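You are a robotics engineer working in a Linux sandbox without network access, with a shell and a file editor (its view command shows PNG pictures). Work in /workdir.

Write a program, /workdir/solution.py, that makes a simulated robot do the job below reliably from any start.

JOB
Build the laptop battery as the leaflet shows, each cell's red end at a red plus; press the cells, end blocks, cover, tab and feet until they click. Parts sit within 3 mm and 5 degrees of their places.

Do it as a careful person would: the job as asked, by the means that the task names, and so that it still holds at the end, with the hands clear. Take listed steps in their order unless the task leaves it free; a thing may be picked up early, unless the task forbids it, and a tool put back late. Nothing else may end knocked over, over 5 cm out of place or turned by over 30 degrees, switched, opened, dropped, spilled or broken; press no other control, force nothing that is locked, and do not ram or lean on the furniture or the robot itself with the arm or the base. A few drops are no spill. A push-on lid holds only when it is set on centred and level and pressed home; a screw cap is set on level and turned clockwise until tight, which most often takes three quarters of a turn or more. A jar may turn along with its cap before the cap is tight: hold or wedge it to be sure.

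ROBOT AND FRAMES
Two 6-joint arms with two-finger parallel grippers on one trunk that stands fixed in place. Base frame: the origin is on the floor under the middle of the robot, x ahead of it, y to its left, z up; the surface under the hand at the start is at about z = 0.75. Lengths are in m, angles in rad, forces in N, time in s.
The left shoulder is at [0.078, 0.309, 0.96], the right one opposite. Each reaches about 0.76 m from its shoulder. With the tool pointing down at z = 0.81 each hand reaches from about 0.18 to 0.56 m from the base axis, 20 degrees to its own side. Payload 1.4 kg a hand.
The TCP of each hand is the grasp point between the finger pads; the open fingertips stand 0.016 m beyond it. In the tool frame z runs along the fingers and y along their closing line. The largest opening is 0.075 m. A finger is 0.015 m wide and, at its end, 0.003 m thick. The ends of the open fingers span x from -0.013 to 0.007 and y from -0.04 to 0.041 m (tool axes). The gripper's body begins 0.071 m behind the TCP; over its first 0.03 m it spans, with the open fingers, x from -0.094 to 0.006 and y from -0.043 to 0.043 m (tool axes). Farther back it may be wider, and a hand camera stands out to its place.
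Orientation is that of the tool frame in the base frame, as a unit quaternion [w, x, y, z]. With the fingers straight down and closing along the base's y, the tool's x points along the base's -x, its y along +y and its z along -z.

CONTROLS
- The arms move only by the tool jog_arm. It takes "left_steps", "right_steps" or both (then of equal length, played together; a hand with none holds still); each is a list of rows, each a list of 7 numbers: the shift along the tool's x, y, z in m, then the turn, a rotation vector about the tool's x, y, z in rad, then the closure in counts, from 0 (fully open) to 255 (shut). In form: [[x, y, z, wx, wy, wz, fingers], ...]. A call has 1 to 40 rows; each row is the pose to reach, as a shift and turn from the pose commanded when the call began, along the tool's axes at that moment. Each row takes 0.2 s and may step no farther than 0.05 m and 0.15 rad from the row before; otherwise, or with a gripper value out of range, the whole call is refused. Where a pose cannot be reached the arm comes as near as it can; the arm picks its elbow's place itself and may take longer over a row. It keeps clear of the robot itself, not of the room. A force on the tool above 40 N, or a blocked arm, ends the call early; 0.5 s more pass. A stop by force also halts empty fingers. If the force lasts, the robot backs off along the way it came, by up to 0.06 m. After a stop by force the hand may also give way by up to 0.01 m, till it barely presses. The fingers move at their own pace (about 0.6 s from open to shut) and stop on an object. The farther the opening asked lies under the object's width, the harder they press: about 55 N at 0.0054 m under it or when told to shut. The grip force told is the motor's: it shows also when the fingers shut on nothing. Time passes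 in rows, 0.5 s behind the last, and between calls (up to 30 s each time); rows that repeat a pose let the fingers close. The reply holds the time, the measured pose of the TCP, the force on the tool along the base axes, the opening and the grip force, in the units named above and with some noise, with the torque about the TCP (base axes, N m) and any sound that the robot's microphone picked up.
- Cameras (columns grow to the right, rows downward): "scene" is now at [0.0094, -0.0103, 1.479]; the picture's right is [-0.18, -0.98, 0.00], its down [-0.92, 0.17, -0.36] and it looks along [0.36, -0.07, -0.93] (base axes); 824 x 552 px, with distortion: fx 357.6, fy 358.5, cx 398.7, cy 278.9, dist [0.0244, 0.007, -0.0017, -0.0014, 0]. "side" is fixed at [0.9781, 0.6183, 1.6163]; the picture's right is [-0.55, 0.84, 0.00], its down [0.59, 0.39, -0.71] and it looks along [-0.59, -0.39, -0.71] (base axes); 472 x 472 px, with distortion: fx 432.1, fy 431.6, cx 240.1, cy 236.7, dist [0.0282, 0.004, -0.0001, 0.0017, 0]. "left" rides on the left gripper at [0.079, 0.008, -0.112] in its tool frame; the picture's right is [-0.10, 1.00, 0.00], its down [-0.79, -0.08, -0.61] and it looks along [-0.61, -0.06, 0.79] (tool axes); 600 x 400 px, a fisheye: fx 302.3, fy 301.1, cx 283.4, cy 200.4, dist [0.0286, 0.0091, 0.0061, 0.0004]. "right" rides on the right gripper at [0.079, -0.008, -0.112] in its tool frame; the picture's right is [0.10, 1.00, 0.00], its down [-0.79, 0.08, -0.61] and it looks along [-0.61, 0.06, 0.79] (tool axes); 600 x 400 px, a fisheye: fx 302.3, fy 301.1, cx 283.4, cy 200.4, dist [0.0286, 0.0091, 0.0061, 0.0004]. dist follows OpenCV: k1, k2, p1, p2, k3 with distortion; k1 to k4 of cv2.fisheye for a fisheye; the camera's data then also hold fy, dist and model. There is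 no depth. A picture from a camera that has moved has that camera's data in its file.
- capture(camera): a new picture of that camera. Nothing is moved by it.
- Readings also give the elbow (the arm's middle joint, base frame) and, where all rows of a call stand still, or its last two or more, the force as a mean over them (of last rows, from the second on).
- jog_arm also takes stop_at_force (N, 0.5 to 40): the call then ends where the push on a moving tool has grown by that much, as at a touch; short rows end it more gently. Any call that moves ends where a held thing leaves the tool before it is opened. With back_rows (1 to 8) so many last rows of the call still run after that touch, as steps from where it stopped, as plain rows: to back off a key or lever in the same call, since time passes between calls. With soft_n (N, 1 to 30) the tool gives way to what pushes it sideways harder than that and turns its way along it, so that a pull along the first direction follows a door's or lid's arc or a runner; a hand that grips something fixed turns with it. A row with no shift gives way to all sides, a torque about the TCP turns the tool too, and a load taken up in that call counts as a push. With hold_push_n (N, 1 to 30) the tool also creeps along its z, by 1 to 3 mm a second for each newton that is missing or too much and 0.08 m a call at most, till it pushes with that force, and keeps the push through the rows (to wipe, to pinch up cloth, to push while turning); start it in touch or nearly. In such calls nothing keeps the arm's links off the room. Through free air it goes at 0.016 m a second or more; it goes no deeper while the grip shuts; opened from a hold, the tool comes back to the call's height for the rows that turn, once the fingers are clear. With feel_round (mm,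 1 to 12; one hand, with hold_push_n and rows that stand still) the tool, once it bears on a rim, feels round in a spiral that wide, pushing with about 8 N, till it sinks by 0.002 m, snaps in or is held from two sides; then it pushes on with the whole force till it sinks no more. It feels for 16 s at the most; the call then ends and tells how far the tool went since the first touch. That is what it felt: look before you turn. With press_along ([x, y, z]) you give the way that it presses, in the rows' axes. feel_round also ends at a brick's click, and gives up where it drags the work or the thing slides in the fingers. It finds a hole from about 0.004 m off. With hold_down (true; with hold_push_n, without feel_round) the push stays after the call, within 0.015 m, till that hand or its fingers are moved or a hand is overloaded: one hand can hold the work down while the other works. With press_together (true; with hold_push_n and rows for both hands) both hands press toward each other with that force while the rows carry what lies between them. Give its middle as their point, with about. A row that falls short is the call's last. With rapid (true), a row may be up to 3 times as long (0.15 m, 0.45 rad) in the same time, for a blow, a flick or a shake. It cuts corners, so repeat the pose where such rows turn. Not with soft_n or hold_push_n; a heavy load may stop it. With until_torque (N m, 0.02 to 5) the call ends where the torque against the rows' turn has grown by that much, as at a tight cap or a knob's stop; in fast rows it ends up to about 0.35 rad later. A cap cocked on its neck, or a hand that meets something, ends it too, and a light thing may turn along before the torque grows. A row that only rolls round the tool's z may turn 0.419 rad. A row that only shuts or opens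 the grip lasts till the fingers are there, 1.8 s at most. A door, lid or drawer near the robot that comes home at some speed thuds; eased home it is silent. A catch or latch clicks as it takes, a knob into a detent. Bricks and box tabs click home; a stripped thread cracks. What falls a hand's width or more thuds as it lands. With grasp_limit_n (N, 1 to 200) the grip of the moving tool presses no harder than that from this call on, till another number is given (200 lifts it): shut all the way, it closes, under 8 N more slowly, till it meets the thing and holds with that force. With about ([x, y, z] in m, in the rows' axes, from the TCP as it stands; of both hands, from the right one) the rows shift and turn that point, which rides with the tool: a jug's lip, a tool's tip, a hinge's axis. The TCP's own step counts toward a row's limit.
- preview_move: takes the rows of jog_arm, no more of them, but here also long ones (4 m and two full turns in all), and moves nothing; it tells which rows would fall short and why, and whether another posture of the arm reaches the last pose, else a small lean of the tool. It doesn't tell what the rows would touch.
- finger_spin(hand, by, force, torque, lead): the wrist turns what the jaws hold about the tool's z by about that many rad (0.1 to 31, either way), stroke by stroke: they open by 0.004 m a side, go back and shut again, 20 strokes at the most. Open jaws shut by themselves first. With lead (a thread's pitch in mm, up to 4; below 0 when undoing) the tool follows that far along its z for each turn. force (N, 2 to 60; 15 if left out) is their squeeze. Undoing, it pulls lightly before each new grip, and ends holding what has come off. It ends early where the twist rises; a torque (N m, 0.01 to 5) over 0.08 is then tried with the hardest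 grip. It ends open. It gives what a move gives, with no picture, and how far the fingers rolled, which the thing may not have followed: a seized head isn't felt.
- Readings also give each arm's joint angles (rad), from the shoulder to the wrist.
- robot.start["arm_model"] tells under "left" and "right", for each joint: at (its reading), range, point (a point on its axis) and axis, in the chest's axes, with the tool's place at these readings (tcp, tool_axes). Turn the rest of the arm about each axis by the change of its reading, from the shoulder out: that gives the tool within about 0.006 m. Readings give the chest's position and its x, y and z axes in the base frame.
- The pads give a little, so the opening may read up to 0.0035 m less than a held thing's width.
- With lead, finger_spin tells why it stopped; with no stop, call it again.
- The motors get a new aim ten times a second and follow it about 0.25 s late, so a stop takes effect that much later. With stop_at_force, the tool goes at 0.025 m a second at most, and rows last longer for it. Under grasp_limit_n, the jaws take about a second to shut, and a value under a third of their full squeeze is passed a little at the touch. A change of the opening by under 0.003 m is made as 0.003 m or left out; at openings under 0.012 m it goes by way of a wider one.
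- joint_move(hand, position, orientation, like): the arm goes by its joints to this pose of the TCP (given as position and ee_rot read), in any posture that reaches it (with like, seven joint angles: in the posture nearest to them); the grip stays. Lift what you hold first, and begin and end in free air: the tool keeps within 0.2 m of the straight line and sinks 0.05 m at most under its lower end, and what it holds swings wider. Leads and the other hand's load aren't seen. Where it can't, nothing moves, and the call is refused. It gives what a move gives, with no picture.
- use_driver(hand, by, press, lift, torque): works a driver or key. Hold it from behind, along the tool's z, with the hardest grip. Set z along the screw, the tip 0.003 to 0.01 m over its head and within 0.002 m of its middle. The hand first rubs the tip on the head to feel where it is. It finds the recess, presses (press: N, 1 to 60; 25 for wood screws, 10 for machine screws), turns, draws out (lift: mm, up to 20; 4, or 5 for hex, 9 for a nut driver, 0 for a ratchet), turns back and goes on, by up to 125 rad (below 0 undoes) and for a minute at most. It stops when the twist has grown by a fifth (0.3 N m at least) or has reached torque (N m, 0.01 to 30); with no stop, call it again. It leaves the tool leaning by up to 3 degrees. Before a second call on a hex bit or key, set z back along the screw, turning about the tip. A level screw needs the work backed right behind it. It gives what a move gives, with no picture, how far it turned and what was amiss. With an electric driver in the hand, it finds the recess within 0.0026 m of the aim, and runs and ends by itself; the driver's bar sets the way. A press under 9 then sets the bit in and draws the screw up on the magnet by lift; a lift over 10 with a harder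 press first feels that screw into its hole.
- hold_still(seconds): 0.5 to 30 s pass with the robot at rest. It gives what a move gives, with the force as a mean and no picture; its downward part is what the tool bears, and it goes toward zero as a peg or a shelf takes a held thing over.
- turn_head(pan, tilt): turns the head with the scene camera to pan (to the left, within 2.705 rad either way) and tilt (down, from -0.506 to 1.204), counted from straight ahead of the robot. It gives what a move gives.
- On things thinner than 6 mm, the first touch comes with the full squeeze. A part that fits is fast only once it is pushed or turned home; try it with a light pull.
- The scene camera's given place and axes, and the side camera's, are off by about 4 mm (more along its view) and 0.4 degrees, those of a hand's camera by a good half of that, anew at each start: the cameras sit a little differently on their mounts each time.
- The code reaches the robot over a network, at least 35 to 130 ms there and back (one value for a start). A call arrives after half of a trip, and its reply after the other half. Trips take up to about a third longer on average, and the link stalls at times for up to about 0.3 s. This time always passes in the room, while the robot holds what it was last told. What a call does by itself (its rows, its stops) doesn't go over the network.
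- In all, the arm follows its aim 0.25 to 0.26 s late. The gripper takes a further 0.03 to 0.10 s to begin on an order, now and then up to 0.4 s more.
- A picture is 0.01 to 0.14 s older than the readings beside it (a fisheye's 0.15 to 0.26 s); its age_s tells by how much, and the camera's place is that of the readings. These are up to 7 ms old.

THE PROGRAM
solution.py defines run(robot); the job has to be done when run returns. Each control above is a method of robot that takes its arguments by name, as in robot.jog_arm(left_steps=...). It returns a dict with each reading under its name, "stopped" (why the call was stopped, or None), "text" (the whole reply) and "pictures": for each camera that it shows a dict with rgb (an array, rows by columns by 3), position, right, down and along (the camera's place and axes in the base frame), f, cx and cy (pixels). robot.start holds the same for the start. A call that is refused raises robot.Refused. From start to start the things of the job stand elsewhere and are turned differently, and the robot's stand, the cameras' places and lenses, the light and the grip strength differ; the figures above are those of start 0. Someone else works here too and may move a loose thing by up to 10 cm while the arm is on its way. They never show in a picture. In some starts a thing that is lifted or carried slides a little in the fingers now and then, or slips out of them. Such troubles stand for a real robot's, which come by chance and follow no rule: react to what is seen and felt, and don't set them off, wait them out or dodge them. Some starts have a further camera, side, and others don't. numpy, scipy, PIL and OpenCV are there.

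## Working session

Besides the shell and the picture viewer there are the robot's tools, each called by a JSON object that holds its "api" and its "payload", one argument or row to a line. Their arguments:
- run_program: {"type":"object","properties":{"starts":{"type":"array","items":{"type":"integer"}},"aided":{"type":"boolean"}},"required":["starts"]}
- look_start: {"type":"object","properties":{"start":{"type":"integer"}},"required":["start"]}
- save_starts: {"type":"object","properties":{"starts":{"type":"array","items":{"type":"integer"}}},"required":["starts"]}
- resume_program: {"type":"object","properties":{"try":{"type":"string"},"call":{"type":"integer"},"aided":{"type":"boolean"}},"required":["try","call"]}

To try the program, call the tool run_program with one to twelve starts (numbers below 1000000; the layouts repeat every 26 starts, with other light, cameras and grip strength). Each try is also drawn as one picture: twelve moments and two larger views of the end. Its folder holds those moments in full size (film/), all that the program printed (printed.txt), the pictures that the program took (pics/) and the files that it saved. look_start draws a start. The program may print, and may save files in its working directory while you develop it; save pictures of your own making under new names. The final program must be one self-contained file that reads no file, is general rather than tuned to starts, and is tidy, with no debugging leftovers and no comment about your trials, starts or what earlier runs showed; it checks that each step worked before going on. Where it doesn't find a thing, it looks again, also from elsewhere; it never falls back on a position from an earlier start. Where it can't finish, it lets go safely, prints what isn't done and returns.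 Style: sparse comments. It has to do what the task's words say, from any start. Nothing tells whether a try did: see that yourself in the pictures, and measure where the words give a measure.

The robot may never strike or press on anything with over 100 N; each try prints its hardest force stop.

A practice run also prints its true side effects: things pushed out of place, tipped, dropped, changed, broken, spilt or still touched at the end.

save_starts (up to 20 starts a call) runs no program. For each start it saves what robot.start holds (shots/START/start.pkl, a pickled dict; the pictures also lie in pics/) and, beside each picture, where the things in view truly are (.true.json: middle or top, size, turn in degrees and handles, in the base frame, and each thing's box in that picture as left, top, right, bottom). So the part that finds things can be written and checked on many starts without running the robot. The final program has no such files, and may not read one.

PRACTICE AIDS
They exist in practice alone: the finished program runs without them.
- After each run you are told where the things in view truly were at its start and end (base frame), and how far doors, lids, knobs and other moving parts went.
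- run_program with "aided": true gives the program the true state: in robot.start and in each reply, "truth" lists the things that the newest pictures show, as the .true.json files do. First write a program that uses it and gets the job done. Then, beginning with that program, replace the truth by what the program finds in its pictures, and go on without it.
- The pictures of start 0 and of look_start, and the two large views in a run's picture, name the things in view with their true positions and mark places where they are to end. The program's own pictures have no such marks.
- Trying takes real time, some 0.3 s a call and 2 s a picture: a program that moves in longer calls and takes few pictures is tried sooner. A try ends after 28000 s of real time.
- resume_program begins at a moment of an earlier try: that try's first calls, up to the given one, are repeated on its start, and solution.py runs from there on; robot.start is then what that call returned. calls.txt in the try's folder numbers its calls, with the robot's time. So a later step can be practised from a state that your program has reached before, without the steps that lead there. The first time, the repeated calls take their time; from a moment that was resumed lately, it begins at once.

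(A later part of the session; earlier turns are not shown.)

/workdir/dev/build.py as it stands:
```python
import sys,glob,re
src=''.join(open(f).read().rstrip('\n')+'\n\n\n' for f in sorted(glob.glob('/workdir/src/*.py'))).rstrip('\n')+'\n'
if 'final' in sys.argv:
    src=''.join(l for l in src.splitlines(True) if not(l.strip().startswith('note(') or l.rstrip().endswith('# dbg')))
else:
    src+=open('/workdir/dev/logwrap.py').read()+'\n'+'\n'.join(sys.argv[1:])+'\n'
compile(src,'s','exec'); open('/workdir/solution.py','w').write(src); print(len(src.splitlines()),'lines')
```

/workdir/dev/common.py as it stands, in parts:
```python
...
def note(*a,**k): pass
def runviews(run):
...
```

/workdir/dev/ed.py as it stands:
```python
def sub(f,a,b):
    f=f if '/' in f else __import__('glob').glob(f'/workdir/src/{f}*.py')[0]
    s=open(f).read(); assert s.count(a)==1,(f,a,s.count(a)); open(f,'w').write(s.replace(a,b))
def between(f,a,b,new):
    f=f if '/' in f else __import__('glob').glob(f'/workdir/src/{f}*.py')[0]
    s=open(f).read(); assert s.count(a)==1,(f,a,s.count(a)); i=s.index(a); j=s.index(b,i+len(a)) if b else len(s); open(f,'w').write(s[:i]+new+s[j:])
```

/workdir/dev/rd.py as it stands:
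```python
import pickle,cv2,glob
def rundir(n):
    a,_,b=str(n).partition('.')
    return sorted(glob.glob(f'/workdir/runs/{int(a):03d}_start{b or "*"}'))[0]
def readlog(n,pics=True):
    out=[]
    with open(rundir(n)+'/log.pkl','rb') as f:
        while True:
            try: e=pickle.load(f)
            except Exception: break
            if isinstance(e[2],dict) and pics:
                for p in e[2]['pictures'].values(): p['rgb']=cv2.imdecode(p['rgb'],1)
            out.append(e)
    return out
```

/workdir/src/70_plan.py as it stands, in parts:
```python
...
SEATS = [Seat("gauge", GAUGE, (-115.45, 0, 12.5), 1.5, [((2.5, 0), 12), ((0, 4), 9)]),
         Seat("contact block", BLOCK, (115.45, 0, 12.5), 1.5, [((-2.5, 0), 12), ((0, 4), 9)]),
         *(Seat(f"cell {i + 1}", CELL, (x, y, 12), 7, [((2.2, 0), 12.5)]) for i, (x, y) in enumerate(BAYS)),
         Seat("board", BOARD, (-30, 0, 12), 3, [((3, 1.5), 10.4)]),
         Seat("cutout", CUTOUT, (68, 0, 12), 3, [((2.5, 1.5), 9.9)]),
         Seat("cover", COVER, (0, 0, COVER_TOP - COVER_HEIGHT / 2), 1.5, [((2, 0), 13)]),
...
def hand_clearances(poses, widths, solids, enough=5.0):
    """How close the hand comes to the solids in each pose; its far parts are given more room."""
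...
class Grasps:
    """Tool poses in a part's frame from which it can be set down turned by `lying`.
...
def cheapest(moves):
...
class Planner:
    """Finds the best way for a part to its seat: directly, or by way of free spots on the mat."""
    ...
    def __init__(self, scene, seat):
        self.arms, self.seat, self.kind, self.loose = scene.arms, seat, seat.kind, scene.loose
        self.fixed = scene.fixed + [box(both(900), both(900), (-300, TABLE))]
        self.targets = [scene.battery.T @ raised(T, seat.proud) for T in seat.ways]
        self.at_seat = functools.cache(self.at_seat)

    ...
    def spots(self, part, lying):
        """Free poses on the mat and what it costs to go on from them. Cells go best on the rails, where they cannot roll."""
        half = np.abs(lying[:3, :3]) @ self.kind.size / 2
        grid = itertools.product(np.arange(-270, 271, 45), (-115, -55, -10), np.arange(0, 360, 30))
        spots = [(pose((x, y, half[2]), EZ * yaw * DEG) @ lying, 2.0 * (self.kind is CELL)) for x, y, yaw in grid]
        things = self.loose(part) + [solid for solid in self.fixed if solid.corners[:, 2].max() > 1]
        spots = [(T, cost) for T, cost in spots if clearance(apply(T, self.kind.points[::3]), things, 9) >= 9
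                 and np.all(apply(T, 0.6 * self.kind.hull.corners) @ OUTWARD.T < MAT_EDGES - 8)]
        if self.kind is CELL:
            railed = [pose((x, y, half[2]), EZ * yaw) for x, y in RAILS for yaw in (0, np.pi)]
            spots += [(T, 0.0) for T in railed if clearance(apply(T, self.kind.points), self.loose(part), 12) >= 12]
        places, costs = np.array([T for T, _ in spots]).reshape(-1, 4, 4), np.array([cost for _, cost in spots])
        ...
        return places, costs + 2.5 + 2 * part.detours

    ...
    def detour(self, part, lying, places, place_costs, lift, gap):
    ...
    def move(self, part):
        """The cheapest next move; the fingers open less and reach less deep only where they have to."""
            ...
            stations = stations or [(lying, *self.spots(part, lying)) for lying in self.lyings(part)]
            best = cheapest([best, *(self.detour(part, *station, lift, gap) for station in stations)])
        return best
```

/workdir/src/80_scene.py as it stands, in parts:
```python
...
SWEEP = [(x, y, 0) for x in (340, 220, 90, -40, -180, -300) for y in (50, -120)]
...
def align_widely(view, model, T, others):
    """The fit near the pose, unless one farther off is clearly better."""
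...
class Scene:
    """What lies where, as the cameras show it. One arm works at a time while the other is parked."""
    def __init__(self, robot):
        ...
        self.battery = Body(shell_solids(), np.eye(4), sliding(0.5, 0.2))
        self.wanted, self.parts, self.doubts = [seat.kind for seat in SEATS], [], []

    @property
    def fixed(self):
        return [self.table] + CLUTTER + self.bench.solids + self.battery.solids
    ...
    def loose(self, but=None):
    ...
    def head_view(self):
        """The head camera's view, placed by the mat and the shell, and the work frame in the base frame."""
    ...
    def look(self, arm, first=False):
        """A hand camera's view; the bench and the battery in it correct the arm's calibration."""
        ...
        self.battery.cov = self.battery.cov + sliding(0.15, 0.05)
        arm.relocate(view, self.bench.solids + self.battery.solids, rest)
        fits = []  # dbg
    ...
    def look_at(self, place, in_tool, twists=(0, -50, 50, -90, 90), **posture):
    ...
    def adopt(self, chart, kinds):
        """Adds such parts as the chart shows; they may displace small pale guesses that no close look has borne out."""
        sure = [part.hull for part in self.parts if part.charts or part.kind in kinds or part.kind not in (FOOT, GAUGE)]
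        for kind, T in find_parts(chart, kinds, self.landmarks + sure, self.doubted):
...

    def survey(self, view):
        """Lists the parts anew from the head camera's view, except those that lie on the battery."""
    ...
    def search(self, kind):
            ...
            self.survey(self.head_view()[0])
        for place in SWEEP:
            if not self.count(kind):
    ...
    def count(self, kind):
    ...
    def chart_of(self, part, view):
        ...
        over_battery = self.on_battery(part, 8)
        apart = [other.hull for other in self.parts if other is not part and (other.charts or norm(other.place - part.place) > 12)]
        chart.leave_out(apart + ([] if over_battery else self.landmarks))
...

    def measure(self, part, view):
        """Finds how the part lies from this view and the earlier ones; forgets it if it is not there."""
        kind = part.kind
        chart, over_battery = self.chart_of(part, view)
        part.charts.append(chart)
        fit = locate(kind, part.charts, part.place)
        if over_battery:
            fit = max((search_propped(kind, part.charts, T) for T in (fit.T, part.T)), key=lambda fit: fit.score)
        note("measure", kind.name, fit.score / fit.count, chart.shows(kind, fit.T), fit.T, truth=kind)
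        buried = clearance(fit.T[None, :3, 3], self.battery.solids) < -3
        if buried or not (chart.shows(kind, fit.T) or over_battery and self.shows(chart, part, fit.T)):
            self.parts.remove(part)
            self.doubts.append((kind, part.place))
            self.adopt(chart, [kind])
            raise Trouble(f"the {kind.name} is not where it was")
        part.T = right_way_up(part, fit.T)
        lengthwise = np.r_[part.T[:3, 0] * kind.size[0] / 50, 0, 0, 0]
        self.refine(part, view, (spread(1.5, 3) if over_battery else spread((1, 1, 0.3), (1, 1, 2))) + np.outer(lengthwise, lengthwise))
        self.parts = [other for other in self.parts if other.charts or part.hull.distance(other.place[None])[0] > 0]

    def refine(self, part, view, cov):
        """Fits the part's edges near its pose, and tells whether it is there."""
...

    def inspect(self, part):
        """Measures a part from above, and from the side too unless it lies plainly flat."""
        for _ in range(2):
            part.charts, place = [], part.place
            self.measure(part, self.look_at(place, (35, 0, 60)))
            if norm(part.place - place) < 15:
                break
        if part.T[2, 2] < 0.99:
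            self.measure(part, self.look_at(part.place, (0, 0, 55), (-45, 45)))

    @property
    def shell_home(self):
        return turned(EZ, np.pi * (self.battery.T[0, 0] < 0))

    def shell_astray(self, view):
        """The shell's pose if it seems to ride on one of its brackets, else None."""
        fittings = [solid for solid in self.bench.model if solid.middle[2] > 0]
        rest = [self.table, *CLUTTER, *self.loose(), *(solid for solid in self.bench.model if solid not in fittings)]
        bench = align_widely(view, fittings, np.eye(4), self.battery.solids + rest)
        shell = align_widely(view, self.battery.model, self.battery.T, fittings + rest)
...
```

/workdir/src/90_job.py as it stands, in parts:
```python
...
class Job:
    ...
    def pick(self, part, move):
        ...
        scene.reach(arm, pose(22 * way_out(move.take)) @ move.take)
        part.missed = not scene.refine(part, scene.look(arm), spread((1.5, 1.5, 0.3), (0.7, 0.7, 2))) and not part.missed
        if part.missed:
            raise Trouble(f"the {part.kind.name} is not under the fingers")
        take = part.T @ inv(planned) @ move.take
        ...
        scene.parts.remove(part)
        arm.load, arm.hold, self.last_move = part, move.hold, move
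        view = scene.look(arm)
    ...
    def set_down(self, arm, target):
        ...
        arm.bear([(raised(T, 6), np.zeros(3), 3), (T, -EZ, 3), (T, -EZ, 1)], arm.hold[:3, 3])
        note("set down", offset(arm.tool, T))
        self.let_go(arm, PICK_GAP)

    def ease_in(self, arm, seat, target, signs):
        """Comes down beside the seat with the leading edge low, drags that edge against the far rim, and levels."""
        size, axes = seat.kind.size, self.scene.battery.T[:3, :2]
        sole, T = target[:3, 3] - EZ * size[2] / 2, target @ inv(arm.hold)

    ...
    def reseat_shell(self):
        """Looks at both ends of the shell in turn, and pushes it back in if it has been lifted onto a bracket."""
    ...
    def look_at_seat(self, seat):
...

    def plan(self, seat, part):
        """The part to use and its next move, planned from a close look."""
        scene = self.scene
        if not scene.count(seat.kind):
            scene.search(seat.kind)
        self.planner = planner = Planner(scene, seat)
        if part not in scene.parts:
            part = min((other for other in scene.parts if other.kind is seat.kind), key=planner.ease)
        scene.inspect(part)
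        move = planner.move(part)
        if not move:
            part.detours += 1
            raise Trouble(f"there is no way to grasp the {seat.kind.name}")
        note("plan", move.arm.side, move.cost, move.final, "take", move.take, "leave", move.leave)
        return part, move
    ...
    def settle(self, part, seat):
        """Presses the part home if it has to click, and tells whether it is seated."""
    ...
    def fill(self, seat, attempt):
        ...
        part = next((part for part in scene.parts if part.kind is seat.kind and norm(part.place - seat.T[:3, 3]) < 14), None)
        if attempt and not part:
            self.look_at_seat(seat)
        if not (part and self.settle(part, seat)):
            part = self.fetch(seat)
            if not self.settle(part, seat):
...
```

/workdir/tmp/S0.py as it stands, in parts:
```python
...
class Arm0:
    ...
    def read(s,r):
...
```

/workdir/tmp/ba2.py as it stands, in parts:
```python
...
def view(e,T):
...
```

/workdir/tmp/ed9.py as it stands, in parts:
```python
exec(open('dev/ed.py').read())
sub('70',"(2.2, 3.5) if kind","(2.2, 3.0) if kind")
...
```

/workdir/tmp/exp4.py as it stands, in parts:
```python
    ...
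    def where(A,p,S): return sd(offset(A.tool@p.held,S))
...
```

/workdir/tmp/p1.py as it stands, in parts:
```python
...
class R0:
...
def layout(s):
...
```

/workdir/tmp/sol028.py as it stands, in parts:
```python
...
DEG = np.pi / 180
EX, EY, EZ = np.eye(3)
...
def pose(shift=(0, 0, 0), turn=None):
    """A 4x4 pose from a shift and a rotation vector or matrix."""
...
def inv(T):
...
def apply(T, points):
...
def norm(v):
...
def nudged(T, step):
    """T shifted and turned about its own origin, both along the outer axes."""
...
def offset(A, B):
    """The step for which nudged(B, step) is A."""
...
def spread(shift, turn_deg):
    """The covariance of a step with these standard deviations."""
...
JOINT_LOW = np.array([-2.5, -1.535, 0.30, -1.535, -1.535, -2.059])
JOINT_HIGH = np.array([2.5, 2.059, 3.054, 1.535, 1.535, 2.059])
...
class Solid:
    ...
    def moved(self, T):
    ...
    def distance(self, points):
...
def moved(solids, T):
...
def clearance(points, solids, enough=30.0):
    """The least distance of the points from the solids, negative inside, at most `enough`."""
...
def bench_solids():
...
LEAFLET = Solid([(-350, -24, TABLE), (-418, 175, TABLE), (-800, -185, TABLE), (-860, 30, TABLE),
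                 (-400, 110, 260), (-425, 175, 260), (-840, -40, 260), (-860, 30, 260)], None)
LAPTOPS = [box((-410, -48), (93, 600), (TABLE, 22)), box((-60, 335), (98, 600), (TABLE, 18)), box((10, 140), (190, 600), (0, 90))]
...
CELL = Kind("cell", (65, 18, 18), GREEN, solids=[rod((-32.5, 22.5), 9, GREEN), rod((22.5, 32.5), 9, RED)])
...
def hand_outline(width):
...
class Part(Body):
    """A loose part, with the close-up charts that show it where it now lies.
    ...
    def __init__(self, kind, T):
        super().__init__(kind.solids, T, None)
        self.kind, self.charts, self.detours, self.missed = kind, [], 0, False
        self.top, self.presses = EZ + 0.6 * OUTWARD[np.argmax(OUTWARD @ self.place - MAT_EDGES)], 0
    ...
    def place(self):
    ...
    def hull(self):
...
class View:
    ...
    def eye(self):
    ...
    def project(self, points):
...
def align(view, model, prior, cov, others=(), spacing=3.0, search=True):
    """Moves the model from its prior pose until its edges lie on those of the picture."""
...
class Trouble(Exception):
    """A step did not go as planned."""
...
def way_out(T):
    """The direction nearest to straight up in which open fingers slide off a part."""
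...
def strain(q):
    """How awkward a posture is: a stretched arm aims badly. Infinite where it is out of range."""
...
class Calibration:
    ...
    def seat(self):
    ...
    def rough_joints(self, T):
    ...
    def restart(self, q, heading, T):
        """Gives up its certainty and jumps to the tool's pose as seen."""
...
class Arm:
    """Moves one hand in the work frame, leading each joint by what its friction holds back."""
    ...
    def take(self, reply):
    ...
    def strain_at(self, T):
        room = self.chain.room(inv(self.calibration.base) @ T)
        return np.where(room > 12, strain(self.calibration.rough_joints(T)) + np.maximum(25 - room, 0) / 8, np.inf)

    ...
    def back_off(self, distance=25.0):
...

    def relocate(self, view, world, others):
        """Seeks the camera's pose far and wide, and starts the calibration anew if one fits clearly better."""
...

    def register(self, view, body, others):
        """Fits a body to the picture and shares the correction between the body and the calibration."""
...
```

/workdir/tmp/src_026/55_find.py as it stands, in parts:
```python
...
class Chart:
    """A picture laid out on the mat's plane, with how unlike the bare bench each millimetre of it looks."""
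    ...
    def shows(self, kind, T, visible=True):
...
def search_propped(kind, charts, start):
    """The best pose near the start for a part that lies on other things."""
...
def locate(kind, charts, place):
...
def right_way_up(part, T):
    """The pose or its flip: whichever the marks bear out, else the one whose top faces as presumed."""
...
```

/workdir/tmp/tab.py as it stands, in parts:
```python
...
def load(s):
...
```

```bash
cd /workdir; grep -n "def shows" -A12 src/55_find.py; grep -n "^def find_parts" -A28 src/55_find.py; grep -n "^def search_propped" -A16 src/55_find.py; cat > tmp/m1.py <<'E'
import glob,re,numpy as np
o={}
for f in glob.glob('runs/02[4-9]_*/dbg.txt'):
    for l in open(f):
        w=l.split()
        if w[1]=='measure' and w[2] in('foot','gauge','tab') :
            v=[float(x) for x in re.findall(r'-?\d+\.\d+',l)]
            ok=len(v)>9 and np.hypot(v[1]-v[7],v[2]-v[8])<8
            if (ok and v[0]<0.7) or (not ok and v[0]>0.1): o.setdefault((w[2],ok),[]).append(f"{v[0]}{w[4][0]}")
for k in o: print(k,*sorted(o[k]))
E
python3 tmp/m1.py
```

```text
143:    def shows(self, kind, T, visible=True):
144-        (colour,), (area,) = self.colour_evidence(kind, T[None], visible)
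145-        area = max(area, np.sum(kind.areas * visible) / 20 + kind.areas.sum() / 20)
146-        return colour > 0.1 * area and self.evidence(kind, T[None], visible)[0][0] > 0.3 * area
147-
148-    def edge_evidence(self, hull, poses):
149-        R, shifts = poses[:, :3, :3], poses[:, None, :3, 3]
150-        facing = ((self.eye - shifts) @ R)[:, 0] @ hull.normals.T + hull.offsets
151-        trial, edge = np.nonzero(facing[:, hull.edges[:, 2:]].max(2) > 0.08 * norm(self.eye - shifts))
152-        ends = self.pixels(hull.corners @ R.transpose(0, 2, 1) + shifts)[trial[:, None], hull.edges[edge, :2]]
153-        along = ends[:, 1] - ends[:, 0]
154-        pixels = np.float32(ends[:, :1] + np.linspace(0.07, 0.93, 8)[:, None] * along[:, None])
155-        x, y = unit(along).T
208:def find_parts(chart, wanted, known, doubted):
209-    """(kind, pose) of as many of the wanted kinds as show; of two claims on a place the stronger wins."""
210-    wanted, found = list(wanted), []
211-    for least in (0.5,) if chart.close else (0.45, 0.3, 0.15, 0.02):
212-        chart.leave_out(known + [kind.hull.moved(T) for kind, T in found])
213-        claims = [(kind, locate(kind, [chart], place)) for kind in dict.fromkeys(wanted)
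214-                  if not (kind is FOOT and GAUGE in wanted and least > 0.2)
215-                  for place in [p for p in chart.spots(kind) if not doubted(kind, p)][:wanted.count(kind) + 1 + (least < 0.2)]]
216-        for kind, fit in sorted(claims, key=lambda claim: -claim[1].score):
217-            taken = clearance(apply(fit.T, 0.6 * kind.points), [other.hull.moved(T) for other, T in found]) < 0
218-            if kind in wanted and not taken and fit.score > least * max(fit.count, kind.areas.sum() / 5):
219-                wanted.remove(kind)
220-                found.append((kind, fit.T))
221-    return found
222-
223-
177:def search_propped(kind, charts, start):
178-    """The best pose near the start for a part that lies on other things."""
179-    rng, poses = np.random.default_rng(0), start[None]
180-    for heat in np.geomspace(1, 0.03, 18):
181-        steps = heat * rng.standard_normal((120, 6)) * (7, 7, 7, 0.35, 0.35, 0.35)
182-        poses = np.array([*poses, *(nudged(poses[rng.integers(len(poses))], step) for step in steps)])
183-        score, area = np.mean([chart.evidence(kind, poses) for chart in charts], 0)
184-        lowest = poses[:, 2, 3] - np.abs(poses[:, 2, :3]) @ kind.size / 2
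185-        order = np.argsort(area * np.maximum(np.abs(lowest - 10) - 14, 0) / 20 - score)[:12]
186-        poses = poses[order]
187-    return Fit(poses[0], None, score[order[0]], area[order[0]] + 1)
188-
189-
190-def ways_to_lie(kind, charts, place):
191-    faces = [2] if kind in (CELL, COVER) else [2, np.argmin(kind.size[:2])]
192-    at_edge = abs(np.max(place @ OUTWARD.T - MAT_EDGES)) < kind.size.max() / 2
193-    return [search_resting(kind, charts, place, face, tipped) for face in faces for tipped in {False, at_edge}]
('gauge', False) 0.26F 0.26F 0.28F 0.32F 0.36T 0.38F 0.42T 0.43T 0.46T 0.47T 0.49T 0.59T 0.72T 0.77T 0.88F 0.9T 0.9T 1.03T 1.04T 1.05T 1.06T 1.06T 1.06T 1.08T 1.11T 1.11T 1.12T 1.12T 1.13T 1.16T 1.17T 1.17T 1.17T 1.19T 1.21T 1.22T 1.22T 1.24T 1.26T 1.27T 1.31T 1.31T 1.94F 1.94F
('gauge', np.True_) 0.39T 0.51T 0.52T 0.52T 0.54T 0.69T
('foot', np.True_) 0.29F 0.34F 0.39T 0.47T 0.49T 0.54T 0.59T 0.61T 0.62T 0.69T
('foot', np.False_) 0.25F 0.71T 0.72T 0.73T 0.75T 0.76T 0.76T 0.87T 0.88T 0.88T 0.89T 0.91T 0.92T 0.9T 1.24T
```

```bash
cd /workdir; cat > tmp/ed10.py <<'E'
exec(open('dev/ed.py').read())
between('60',"    def relocate(","    def register(",'''    def relocate(self, view, bench, battery, others):
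        """Seeks the camera's pose far and wide, and starts the calibration anew if one fits clearly better."""
        trial, fits = copy.copy(view), []
        for cov in (spread(0.7, 0.2), spread(11, 3), spread(8, 2), spread(5, 1)):
            pivot = pose(apply(trial.T, 120 * EZ))
            fits.append(align(trial, moved(bench + battery, inv(pivot)), pivot, cov, others, 4.0))
            trial.T = pivot @ inv(fits[-1].T) @ trial.T
        if fits[-1].count > (300 if fits[0].score < 0.35 else 700) and fits[-1].score > max(1.25 * fits[0].score, 0.42):
            before, after = (align(seen, bench, np.eye(4), spread(1, 0.3), battery + others, 4.0) for seen in (view, trial))
            note("RELOCATE", *(f"{f.score:.2f}/{f.count}" for f in (fits[0], fits[-1], before, after)), offset(trial.T @ inv(self.mount), self.tool))
            if after.score > before.score or before.count < 40:  # else it is the shell that has moved
                self.calibration.restart(self.q, self.heading, trial.T @ inv(self.mount))
                view.T = self.tool @ self.mount

''')
sub('80',"arm.relocate(view, self.bench.solids + self.battery.solids, rest)","arm.relocate(view, self.bench.solids, self.battery.solids, rest)")
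between('80',"    def survey(","        for place in SWEEP:",'''    def survey(self):
        """Lists the parts anew with the head camera, except those that a close look has borne out."""
        chart = Chart(self.head_view()[0])
        self.parts, missing = [part for part in self.parts if part.sure], list(self.wanted)
        for part in self.parts + [arm.load for arm in self.arms if arm.load]:
            missing.remove(part.kind)
        self.adopt(chart, missing)

    def search(self, kind):
        """Looks for a part with the head camera, then with the hand cameras all over the bench."""
        if sum(other is kind for other, _ in self.doubts) < 4:
            self.survey()
''')
sub('80',"if part.charts or part.kind in kinds","if part.sure or part.kind in kinds")
sub('80',"(other.charts or norm(other.place","(other.sure or norm(other.place")
between('80',"    def measure(","    def refine(",'''    def measure(self, part, view):
        """Finds how the part lies from this view and the earlier ones, and tells whether there is a trace of it."""
        kind = part.kind
        chart, over_battery = self.chart_of(part, view)
        part.charts.append(chart)
        fit = locate(kind, part.charts, part.place)
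        propped = over_battery or part.mishaps > 1
        if propped:
            fit = max((search_propped(kind, part.charts, T) for T in (fit.T, part.T)), key=lambda fit: fit.score)
        note("measure", kind.name, fit.score / fit.count, chart.shows(kind, fit.T), fit.T, truth=kind)
        part.sure = chart.shows(kind, fit.T) or propped and self.shows(chart, part, fit.T)
        if clearance(fit.T[None, :3, 3], self.battery.solids) < -3 or not (part.sure or fit.score > 0.2 * fit.count):
            return False
        part.T = right_way_up(part, fit.T)
        lengthwise = np.r_[part.T[:3, 0] * kind.size[0] / 50, 0, 0, 0]
        self.refine(part, view, (spread(1.5, 3) if propped else spread((1, 1, 0.3), (1, 1, 2))) + np.outer(lengthwise, lengthwise))
        return True

''')
between('80',"    def inspect(","    @property\n    def shell_home",'''    def inspect(self, part):
        """Measures a part from above, and from the side too unless it lies plainly flat. Forgets it if it is not there."""
        expected = part.place
        for _ in range(2):
            part.charts, place = [], part.place
            there = self.measure(part, self.look_at(place, (35, 0, 60)))
            if norm(part.place - place) < 15:
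                break
        if there and (part.T[2, 2] < 0.99 or part.mishaps or not part.sure):
            there = self.measure(part, self.look_at(part.place, (0, 0, 55), (-45, 45)))
        if there and part.sure:
            self.parts = [other for other in self.parts if other.sure or part.hull.distance(other.place[None])[0] > 0]
            return True
        self.parts.remove(part)
        self.doubts.append((part.kind, expected))
        self.adopt(part.charts[0], [part.kind])
        return False

''')
sub('40',"self.kind, self.charts, self.detours, self.missed = kind, [], 0, False","self.kind, self.charts, self.sure, self.detours, self.mishaps = kind, [], False, 0, 0")
sub('90',"""        part.missed = not scene.refine(part, scene.look(arm), spread((1.5, 1.5, 0.3), (0.7, 0.7, 2))) and not part.missed
        if part.missed:
""","""        part.mishaps += 1
        if not scene.refine(part, scene.look(arm), spread((1.5, 1.5, 0.3), (0.7, 0.7, 2))) and part.mishaps % 2:
""")
sub('90',"arm.load, arm.hold, self.last_move = part, move.hold, move","arm.load, arm.hold, self.last_move, part.mishaps = part, move.hold, move, 0")
between('90',"    def plan(self","        move = planner.move(part)",'''    def plan(self, seat, part):
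        """The part to use and its next move, planned from a close look."""
        scene = self.scene
        self.planner = planner = Planner(scene, seat)
        for _ in range(8):
            if not scene.count(seat.kind):
                scene.search(seat.kind)
            if part not in scene.parts:
                part = min((other for other in scene.parts if other.kind is seat.kind), key=planner.ease)
            if scene.inspect(part):
                break
        else:
            raise Trouble(f"the {seat.kind.name} is not where it seemed to be")
''')
sub('90',"""        note("set down", offset(arm.tool, T))
""","""        note("set down", offset(arm.tool, T))
        if offset(arm.tool, T)[2] > 6:
            arm.back_off()
            self.scene.survey()
            self.scene.blocked.append(arm.load.kind.hull.moved(target))
            raise Trouble(f"something lies where the {arm.load.kind.name} was to be put down")
""")
sub('80',"self.wanted, self.parts, self.doubts = [seat.kind for seat in SEATS], [], []","self.wanted, self.parts, self.doubts, self.blocked = [seat.kind for seat in SEATS], [], [], []")
sub('70',"self.arms, self.seat, self.kind, self.loose = scene.arms, seat, seat.kind, scene.loose","self.arms, self.seat, self.kind, self.loose, self.blocked = scene.arms, seat, seat.kind, scene.loose, scene.blocked")
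sub('70',"things = self.loose(part) + [solid","things = self.loose(part) + self.blocked + [solid")
sub('90',"""        if attempt and not part:
            self.look_at_seat(seat)
        if not (part and self.settle(part, seat)):
""","""        if attempt % 3 == 2:
            self.reseat_shell()
        elif attempt and not part:
            self.look_at_seat(seat)
            scene.survey()
        if not (part and self.settle(part, seat)):
""")
E
python3 tmp/ed10.py; grep -n "charts" src/55_find.py | grep part; python3 dev/build.py; n=$(grep "measure cell" runs/028_start13/dbg.txt | tail -1 | cut -d' ' -f1); grep "measure cell" runs/028_start13/dbg.txt | tail -1;  grep "measure tab" runs/028_start16/dbg.txt | tail -1; python3 - <<E
exec(open('/workdir/dev/common.py').read())
v=runviews('28.13')[$n]; a=v.rgb[...,::-1].astype(np.uint8)
import glob
f=glob.glob('shots/13/pics/*side.png') or glob.glob('shots/13/pics/*scene.png'); b=cv2.imread(f[0]); b=cv2.resize(b,None,fx=400/b.shape[0],fy=400/b.shape[0])
cv2.imwrite('tmp/o1.png',np.hstack([a,b]))
E
```

```text
203:        strength, area = np.array([chart.marking(part.kind, T) for chart in part.charts] + [(0.15 + 0.01 * T[:3, 2] @ part.top, 1.0)]).T
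1993 lines
322 measure cell 0.61 True [-359.0 54.9 -1.0 0.0 0.0 -107.3] TRUE [-357.4 50.2 -1.0] y-111 t11
623 measure tab 1.14 True [370.7 -148.8 -5.0 0.0 0.0 -155.7] TRUE [370.4 -147.3 -5.0] y25 t0
```

View /workdir/tmp/o1.png

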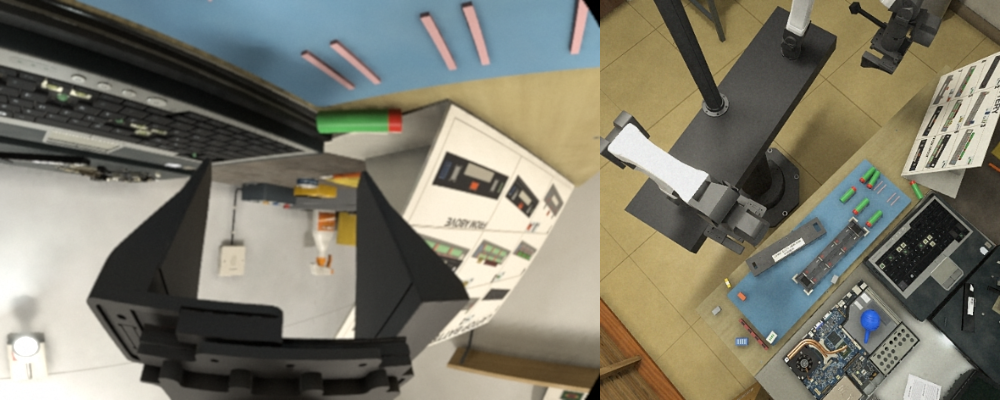

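```bash
cd /workdir
cat > tmp/p6.py <<'E'
__name__='x'; exec(open('/workdir/tmp/p1.py').read())
def strain_at(self,T):
    room = self.chain.room(inv(self.calibration.base) @ T)
    return np.where(room > MARGIN, strain(self.calibration.rough_joints(T)) + np.maximum(25 - room, 0) / 8+np.maximum(12-room,0), np.inf)
Arm.strain_at=strain_at; MARGIN=-10
for s,seat in ((13,SEATS[7]),(16,SEATS[-1])):
    parts,arms=layout(s); S=Scene(R0(s)); S.arms=arms; parts=[Part(p.kind,p.T) for p in parts]
    p=max([p for p in parts if p.kind is seat.kind],key=lambda p:abs(p.place[0])); S.parts=[p]; T0=p.T; print(s,T0[:3,3])
    for yaw in (0,15,-15,30,-30,45):
        p.T=nudged(T0,np.r_[0,0,0,0,0,yaw*DEG]); P=Planner(S,seat); m=P.move(p)
        if m: print(yaw,m.arm.side,round(m.cost,1),m.width,m.gap,m.final,m.take[:3,2].round(2),'room',m.arm.chain.room(inv(m.arm.calibration.base)@m.take).round(1),m.arm.calibration.rough_joints(m.take).round(2).tolist(),'leaf',LEAFLET.distance(apply(m.take,hand_outline(m.width+m.gap))).min().round(1))
E
python3 tmp/p6.py
```

```text
13 [-358.41   49.96   -1.  ]
-30 left 22.7 18.0 8 False [-0.19  0.57 -0.8 ] room 375.9 [-0.44, 1.28, 0.77, 0.51, -0.3, 0.85] leaf 5.4
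16 [ 370.41 -147.33   -5.  ]
0 right 5.1 26.0 10.0 False [ 0.22 -0.48 -0.85] room 14.3 [-0.21, 0.65, 2.2, 0.8, 0.23, -0.38] leaf 582.6
15 right 6.2 26.0 10.0 False [ 0.38 -0.45 -0.81] room 11.4 [-0.08, 0.68, 2.24, 0.78, 0.32, -0.48] leaf 545.7
-15 right 5.0 26.0 10.0 False [ 0.09 -0.52 -0.85] room 15.3 [-0.33, 0.69, 2.14, 0.86, 0.16, -0.26] leaf 604.6
30 right 12.9 26.0 10.0 False [ 0.48 -0.34 -0.81] room 5.5 [0.04, 0.62, 2.35, 0.67, 0.39, -0.61] leaf 506.4
-30 right 5.2 26.0 10.0 False [-0.05 -0.53 -0.85] room 13.6 [-0.45, 0.71, 2.09, 0.9, 0.08, -0.13] leaf 608.6
45 right 8.1 14.0 10.0 False [-0.22 -0.6  -0.77] room 9.9 [-0.57, 0.85, 1.95, 1.05, 0.01, -0.01] leaf 619.0
```

```bash
cd /workdir; python3 - <<'E'
exec(open('/workdir/dev/common.py').read())
import json,glob
for f in glob.glob('shots/13/**/*.true.json',recursive=True):
    d=json.load(open(f)); d=d if isinstance(d,list) else d.get('things',d)
    r=[{k:v for k,v in t.items() if k!='box'} for t in d if 'leaflet' in t['name']]
    if r: print(r); break
V=runviews('28.13'); v=V[322]; a=v.rgb[...,::-1].astype(np.uint8).copy()
a=cv2.resize(a,None,fx=1.6,fy=1.6)
for s,c in ((LEAFLET,(255,0,255)),(LAPTOPS[0],(0,255,255))):
  for e in s.corners[s.edges[:,:2]]:
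    p=v.project(np.linspace(e[0],e[1],60))*1.6
    for q in p: cv2.circle(a,tuple(q.round().astype(int)),1,c,-1)
cv2.imwrite('tmp/o1.png',a[60:560,380:])
E
```

```text
[{'name': 'battery leaflet', 'centre': [0.66, 0.36, 0.883], 'size': [0.42, 0.193, 0.265], 'yaw': -83.0, 'tilt': 0, 'foot_top_z': [0.75, 1.015]}]
```

View /workdir/tmp/o1.png

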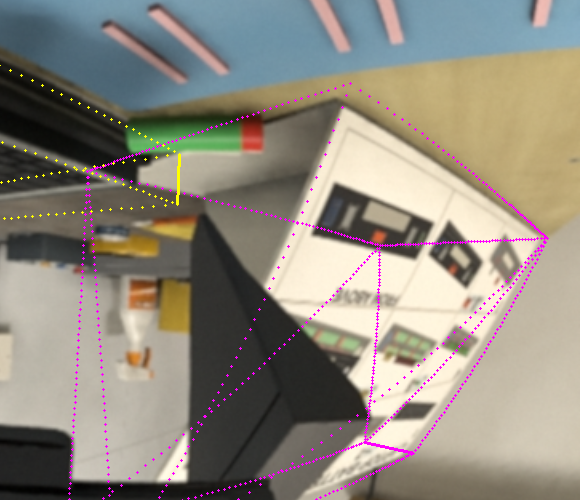

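```bash
cd /workdir; python3 - <<'E'
exec(open('dev/ed.py').read())
sub('60',"np.where(room > 12, strain(self.calibration.rough_joints(T)) + np.maximum(25 - room, 0) / 8, np.inf)","np.where(room > 0, strain(self.calibration.rough_joints(T)) + (np.maximum(25 - room, 0) / 10) ** 3, np.inf)")
sub('70',"""            best = cheapest([best, *(self.detour(part, *station, lift, gap) for station in stations)])
        return best
""","""            best = cheapest([best, *(self.detour(part, *station, lift, gap) for station in stations)])
        return best or cheapest(self.askew(part, stations[0]))

    def askew(self, part, station):
        \"\"\"Moves for a part in a tight corner: the fingers come down askew and turn it as they close.\"\"\"
        for angle, lift in itertools.product((-14, 14, -27, 27, -38, 38), (1, 3.5)):
            aligned = copy.copy(part)
            aligned.T = nudged(part.T, np.r_[np.zeros(5), angle * DEG])
            yield self.detour(aligned, *station, lift, 6 + 0.25 * abs(angle))
""")
E
python3 dev/build.py; cat > tmp/p6.py <<'E'
__name__='x'; exec(open('/workdir/tmp/p1.py').read())
for s,seat in ((13,SEATS[7]),):
    parts,arms=layout(s); S=Scene(R0(s)); S.arms=arms; parts=[Part(p.kind,p.T) for p in parts]
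    p=max([p for p in parts if p.kind is seat.kind],key=lambda p:abs(p.place[0])); S.parts=[p]; T0=p.T; print(s,T0[:3,3])
    for d in ((0,0,0),(-2,5,0)):
      p.T=pose(d)@T0; P=Planner(S,seat); t=time.time()
      for m in P.askew(p,(np.eye(4),*P.spots(p,np.eye(4)))):
        if m: print(m.arm.side,round(m.cost,1),m.width,m.gap,m.take[:3,2].round(2),m.take[:3,1].round(2),m.take[:3,3].round(),m.arm.calibration.rough_joints(m.take).round(2).tolist(),'leaf',LEAFLET.distance(apply(m.take,hand_outline(m.width+m.gap))).min().round(1),apply(m.take,hand_outline(m.width+m.gap))[:,2].min().round(1))
      print(time.time()-t)
E
python3 tmp/p6.py
```

```text
2000 lines
13 [-358.41   49.96   -1.  ]
1.4631285667419434
1.4394452571868896
```

```bash
cd /workdir; cat > tmp/p7.py <<'E'
__name__='x'; exec(open('/workdir/tmp/p1.py').read())
np.set_printoptions(precision=2,suppress=True)
parts,arms=layout(13); p=max([p for p in parts if p.kind is CELL],key=lambda p:abs(p.T[0,3])); T0=p.T
print(np.degrees(np.arctan2(T0[1,0],T0[0,0])))
bs=bench_solids()
for lift in (0,2):
  G=Grasps(CELL,np.eye(4),True,lift)
  for ang in (0,-14,14,-27,27,-38,38):
    T=nudged(T0,np.r_[np.zeros(5),ang*DEG]); gap=7+0.22*abs(ang)
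    for A in arms:
        tools=(T@G.poses).reshape(-1,4,4); W=np.repeat(G.widths,13)+gap; C=np.tile(G.CANTS,len(G.widths))
        q=A.calibration.rough_joints(tools); ok=np.all((q>JOINT_LOW+0.05)&(q<JOINT_HIGH-0.05),1)
        if not ok.any(): continue
        tools,W,C,q=tools[ok],W[ok],C[ok],q[ok]
        a=hand_clearances(tools,W,[LEAFLET],30.); b=hand_clearances(tools,W,bs+LAPTOPS)
        sc=np.minimum(np.minimum(a/2,b*2),(q[:,2]-.5)*30); i=sc.argmax()
        print(lift,ang,A.side,'leaf %.1f rest %.1f q3 %.2f'%(a[i],b[i],q[i,2]),W[i],C[i],tools[i,:3,2],tools[i,:3,3].round(),'above',A.calibration.rough_joints(pose(45*way_out(tools[i]))@tools[i])[2].round(2))
E
python3 tmp/p7.py
```

```text
-111.0
0 0 right leaf -8.8 rest -5.9 q3 0.80 72.0 -35 [-0.93  0.36  0.02] [-344.   44.   -1.] above 0.96
0 0 left leaf -9.2 rest -0.9 q3 0.63 25.0 -27 [-0.21  0.58 -0.79] [-352.   51.   11.] above 0.63
0 -14 right leaf -15.3 rest -5.9 q3 0.95 75.08 -35 [-0.82  0.57  0.02] [-345.   41.   -1.] above 1.09
0 -14 left leaf -10.3 rest -1.6 q3 0.60 28.08 -27 [-0.11  0.57 -0.81] [-347.   55.   11.] above 0.69
0 14 right leaf -7.4 rest -5.4 q3 0.37 28.08 -43 [-0.64  0.29 -0.72] [-352.   33.    9.] above 0.89
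0 14 left leaf -8.9 rest -1.6 q3 0.54 28.08 -27 [-0.34  0.51 -0.79] [-355.   31.   11.] above nan
0 -27 right leaf -20.6 rest -5.9 q3 0.95 77.94 -35 [-0.67  0.74  0.02] [-348.   38.   -1.] above 1.08
0 -27 left leaf -8.6 rest -2.3 q3 0.66 30.94 -27 [-0.03  0.55 -0.84] [-346.   53.   11.] above 0.8
0 27 right leaf -4.1 rest -6.8 q3 0.53 30.94 -43 [-0.61  0.53 -0.59] [-348.   28.    7.] above 0.87
0 27 left leaf -10.6 rest -1.3 q3 0.75 30.94 -19 [-0.32  0.56 -0.76] [-353.   34.   10.] above 0.6
0 -38 right leaf -25.7 rest -6.2 q3 0.84 80.36 -27 [-0.51  0.86  0.02] [-350.   36.   -1.] above 0.99
0 -38 left leaf -9.6 rest -2.8 q3 0.83 33.36 -27 [ 0.07  0.54 -0.84] [-346.   51.   11.] above 0.97
0 38 right leaf -3.0 rest -8.4 q3 0.51 33.36 -35 [-0.6   0.54 -0.59] [-345.   28.    8.] above 0.77
0 38 left leaf -6.5 rest -1.7 q3 0.54 33.36 -19 [-0.43  0.54 -0.72] [-352.   41.    9.] above nan
2 0 right leaf -7.3 rest -5.9 q3 0.83 72.0 -35 [-0.93  0.36  0.02] [-342.   44.   -1.] above 0.98
2 0 left leaf -2.7 rest -1.0 q3 0.60 25.0 -35 [-0.34  0.57 -0.75] [-352.   43.   11.] above 0.6
2 -14 right leaf -15.1 rest -5.9 q3 0.98 75.08 -35 [-0.82  0.57  0.02] [-344.   40.   -1.] above 1.11
2 -14 left leaf -1.7 rest -1.8 q3 0.54 28.08 -35 [-0.29  0.54 -0.79] [-353.   43.   11.] above 0.67
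2 14 right leaf -6.3 rest -4.0 q3 0.44 28.08 -43 [-0.64  0.29 -0.72] [-350.   33.   10.] above 0.91
2 14 left leaf -7.7 rest -1.2 q3 0.57 28.08 -27 [-0.32  0.57 -0.76] [-353.   47.   11.] above 0.39
2 -27 right leaf -19.8 rest -5.9 q3 0.97 77.94 -35 [-0.67  0.74  0.02] [-347.   37.   -1.] above 1.1
2 -27 left leaf -8.8 rest -0.6 q3 0.67 30.94 -27 [-0.03  0.55 -0.84] [-346.   52.   12.] above 0.81
2 27 right leaf -3.2 rest -5.6 q3 0.57 30.94 -43 [-0.61  0.53 -0.59] [-347.   27.    8.] above 0.89
2 27 left leaf -5.9 rest -2.0 q3 0.49 30.94 -27 [-0.43  0.55 -0.72] [-351.   40.   11.] above nan
2 -38 right leaf -25.3 rest -6.1 q3 0.86 80.36 -27 [-0.51  0.86  0.02] [-349.   35.   -1.] above 1.01
2 -38 left leaf 0.3 rest -1.1 q3 0.42 33.36 -27 [-0.05  0.49 -0.87] [-345.   50.   12.] above 0.7
2 38 right leaf -2.2 rest -9.3 q3 0.56 33.36 -35 [-0.6   0.54 -0.59] [-344.   27.    9.] above 0.79
2 38 left leaf -5.1 rest -0.3 q3 0.78 33.36 -19 [-0.43  0.54 -0.72] [-347.   27.   11.] above 0.57
```

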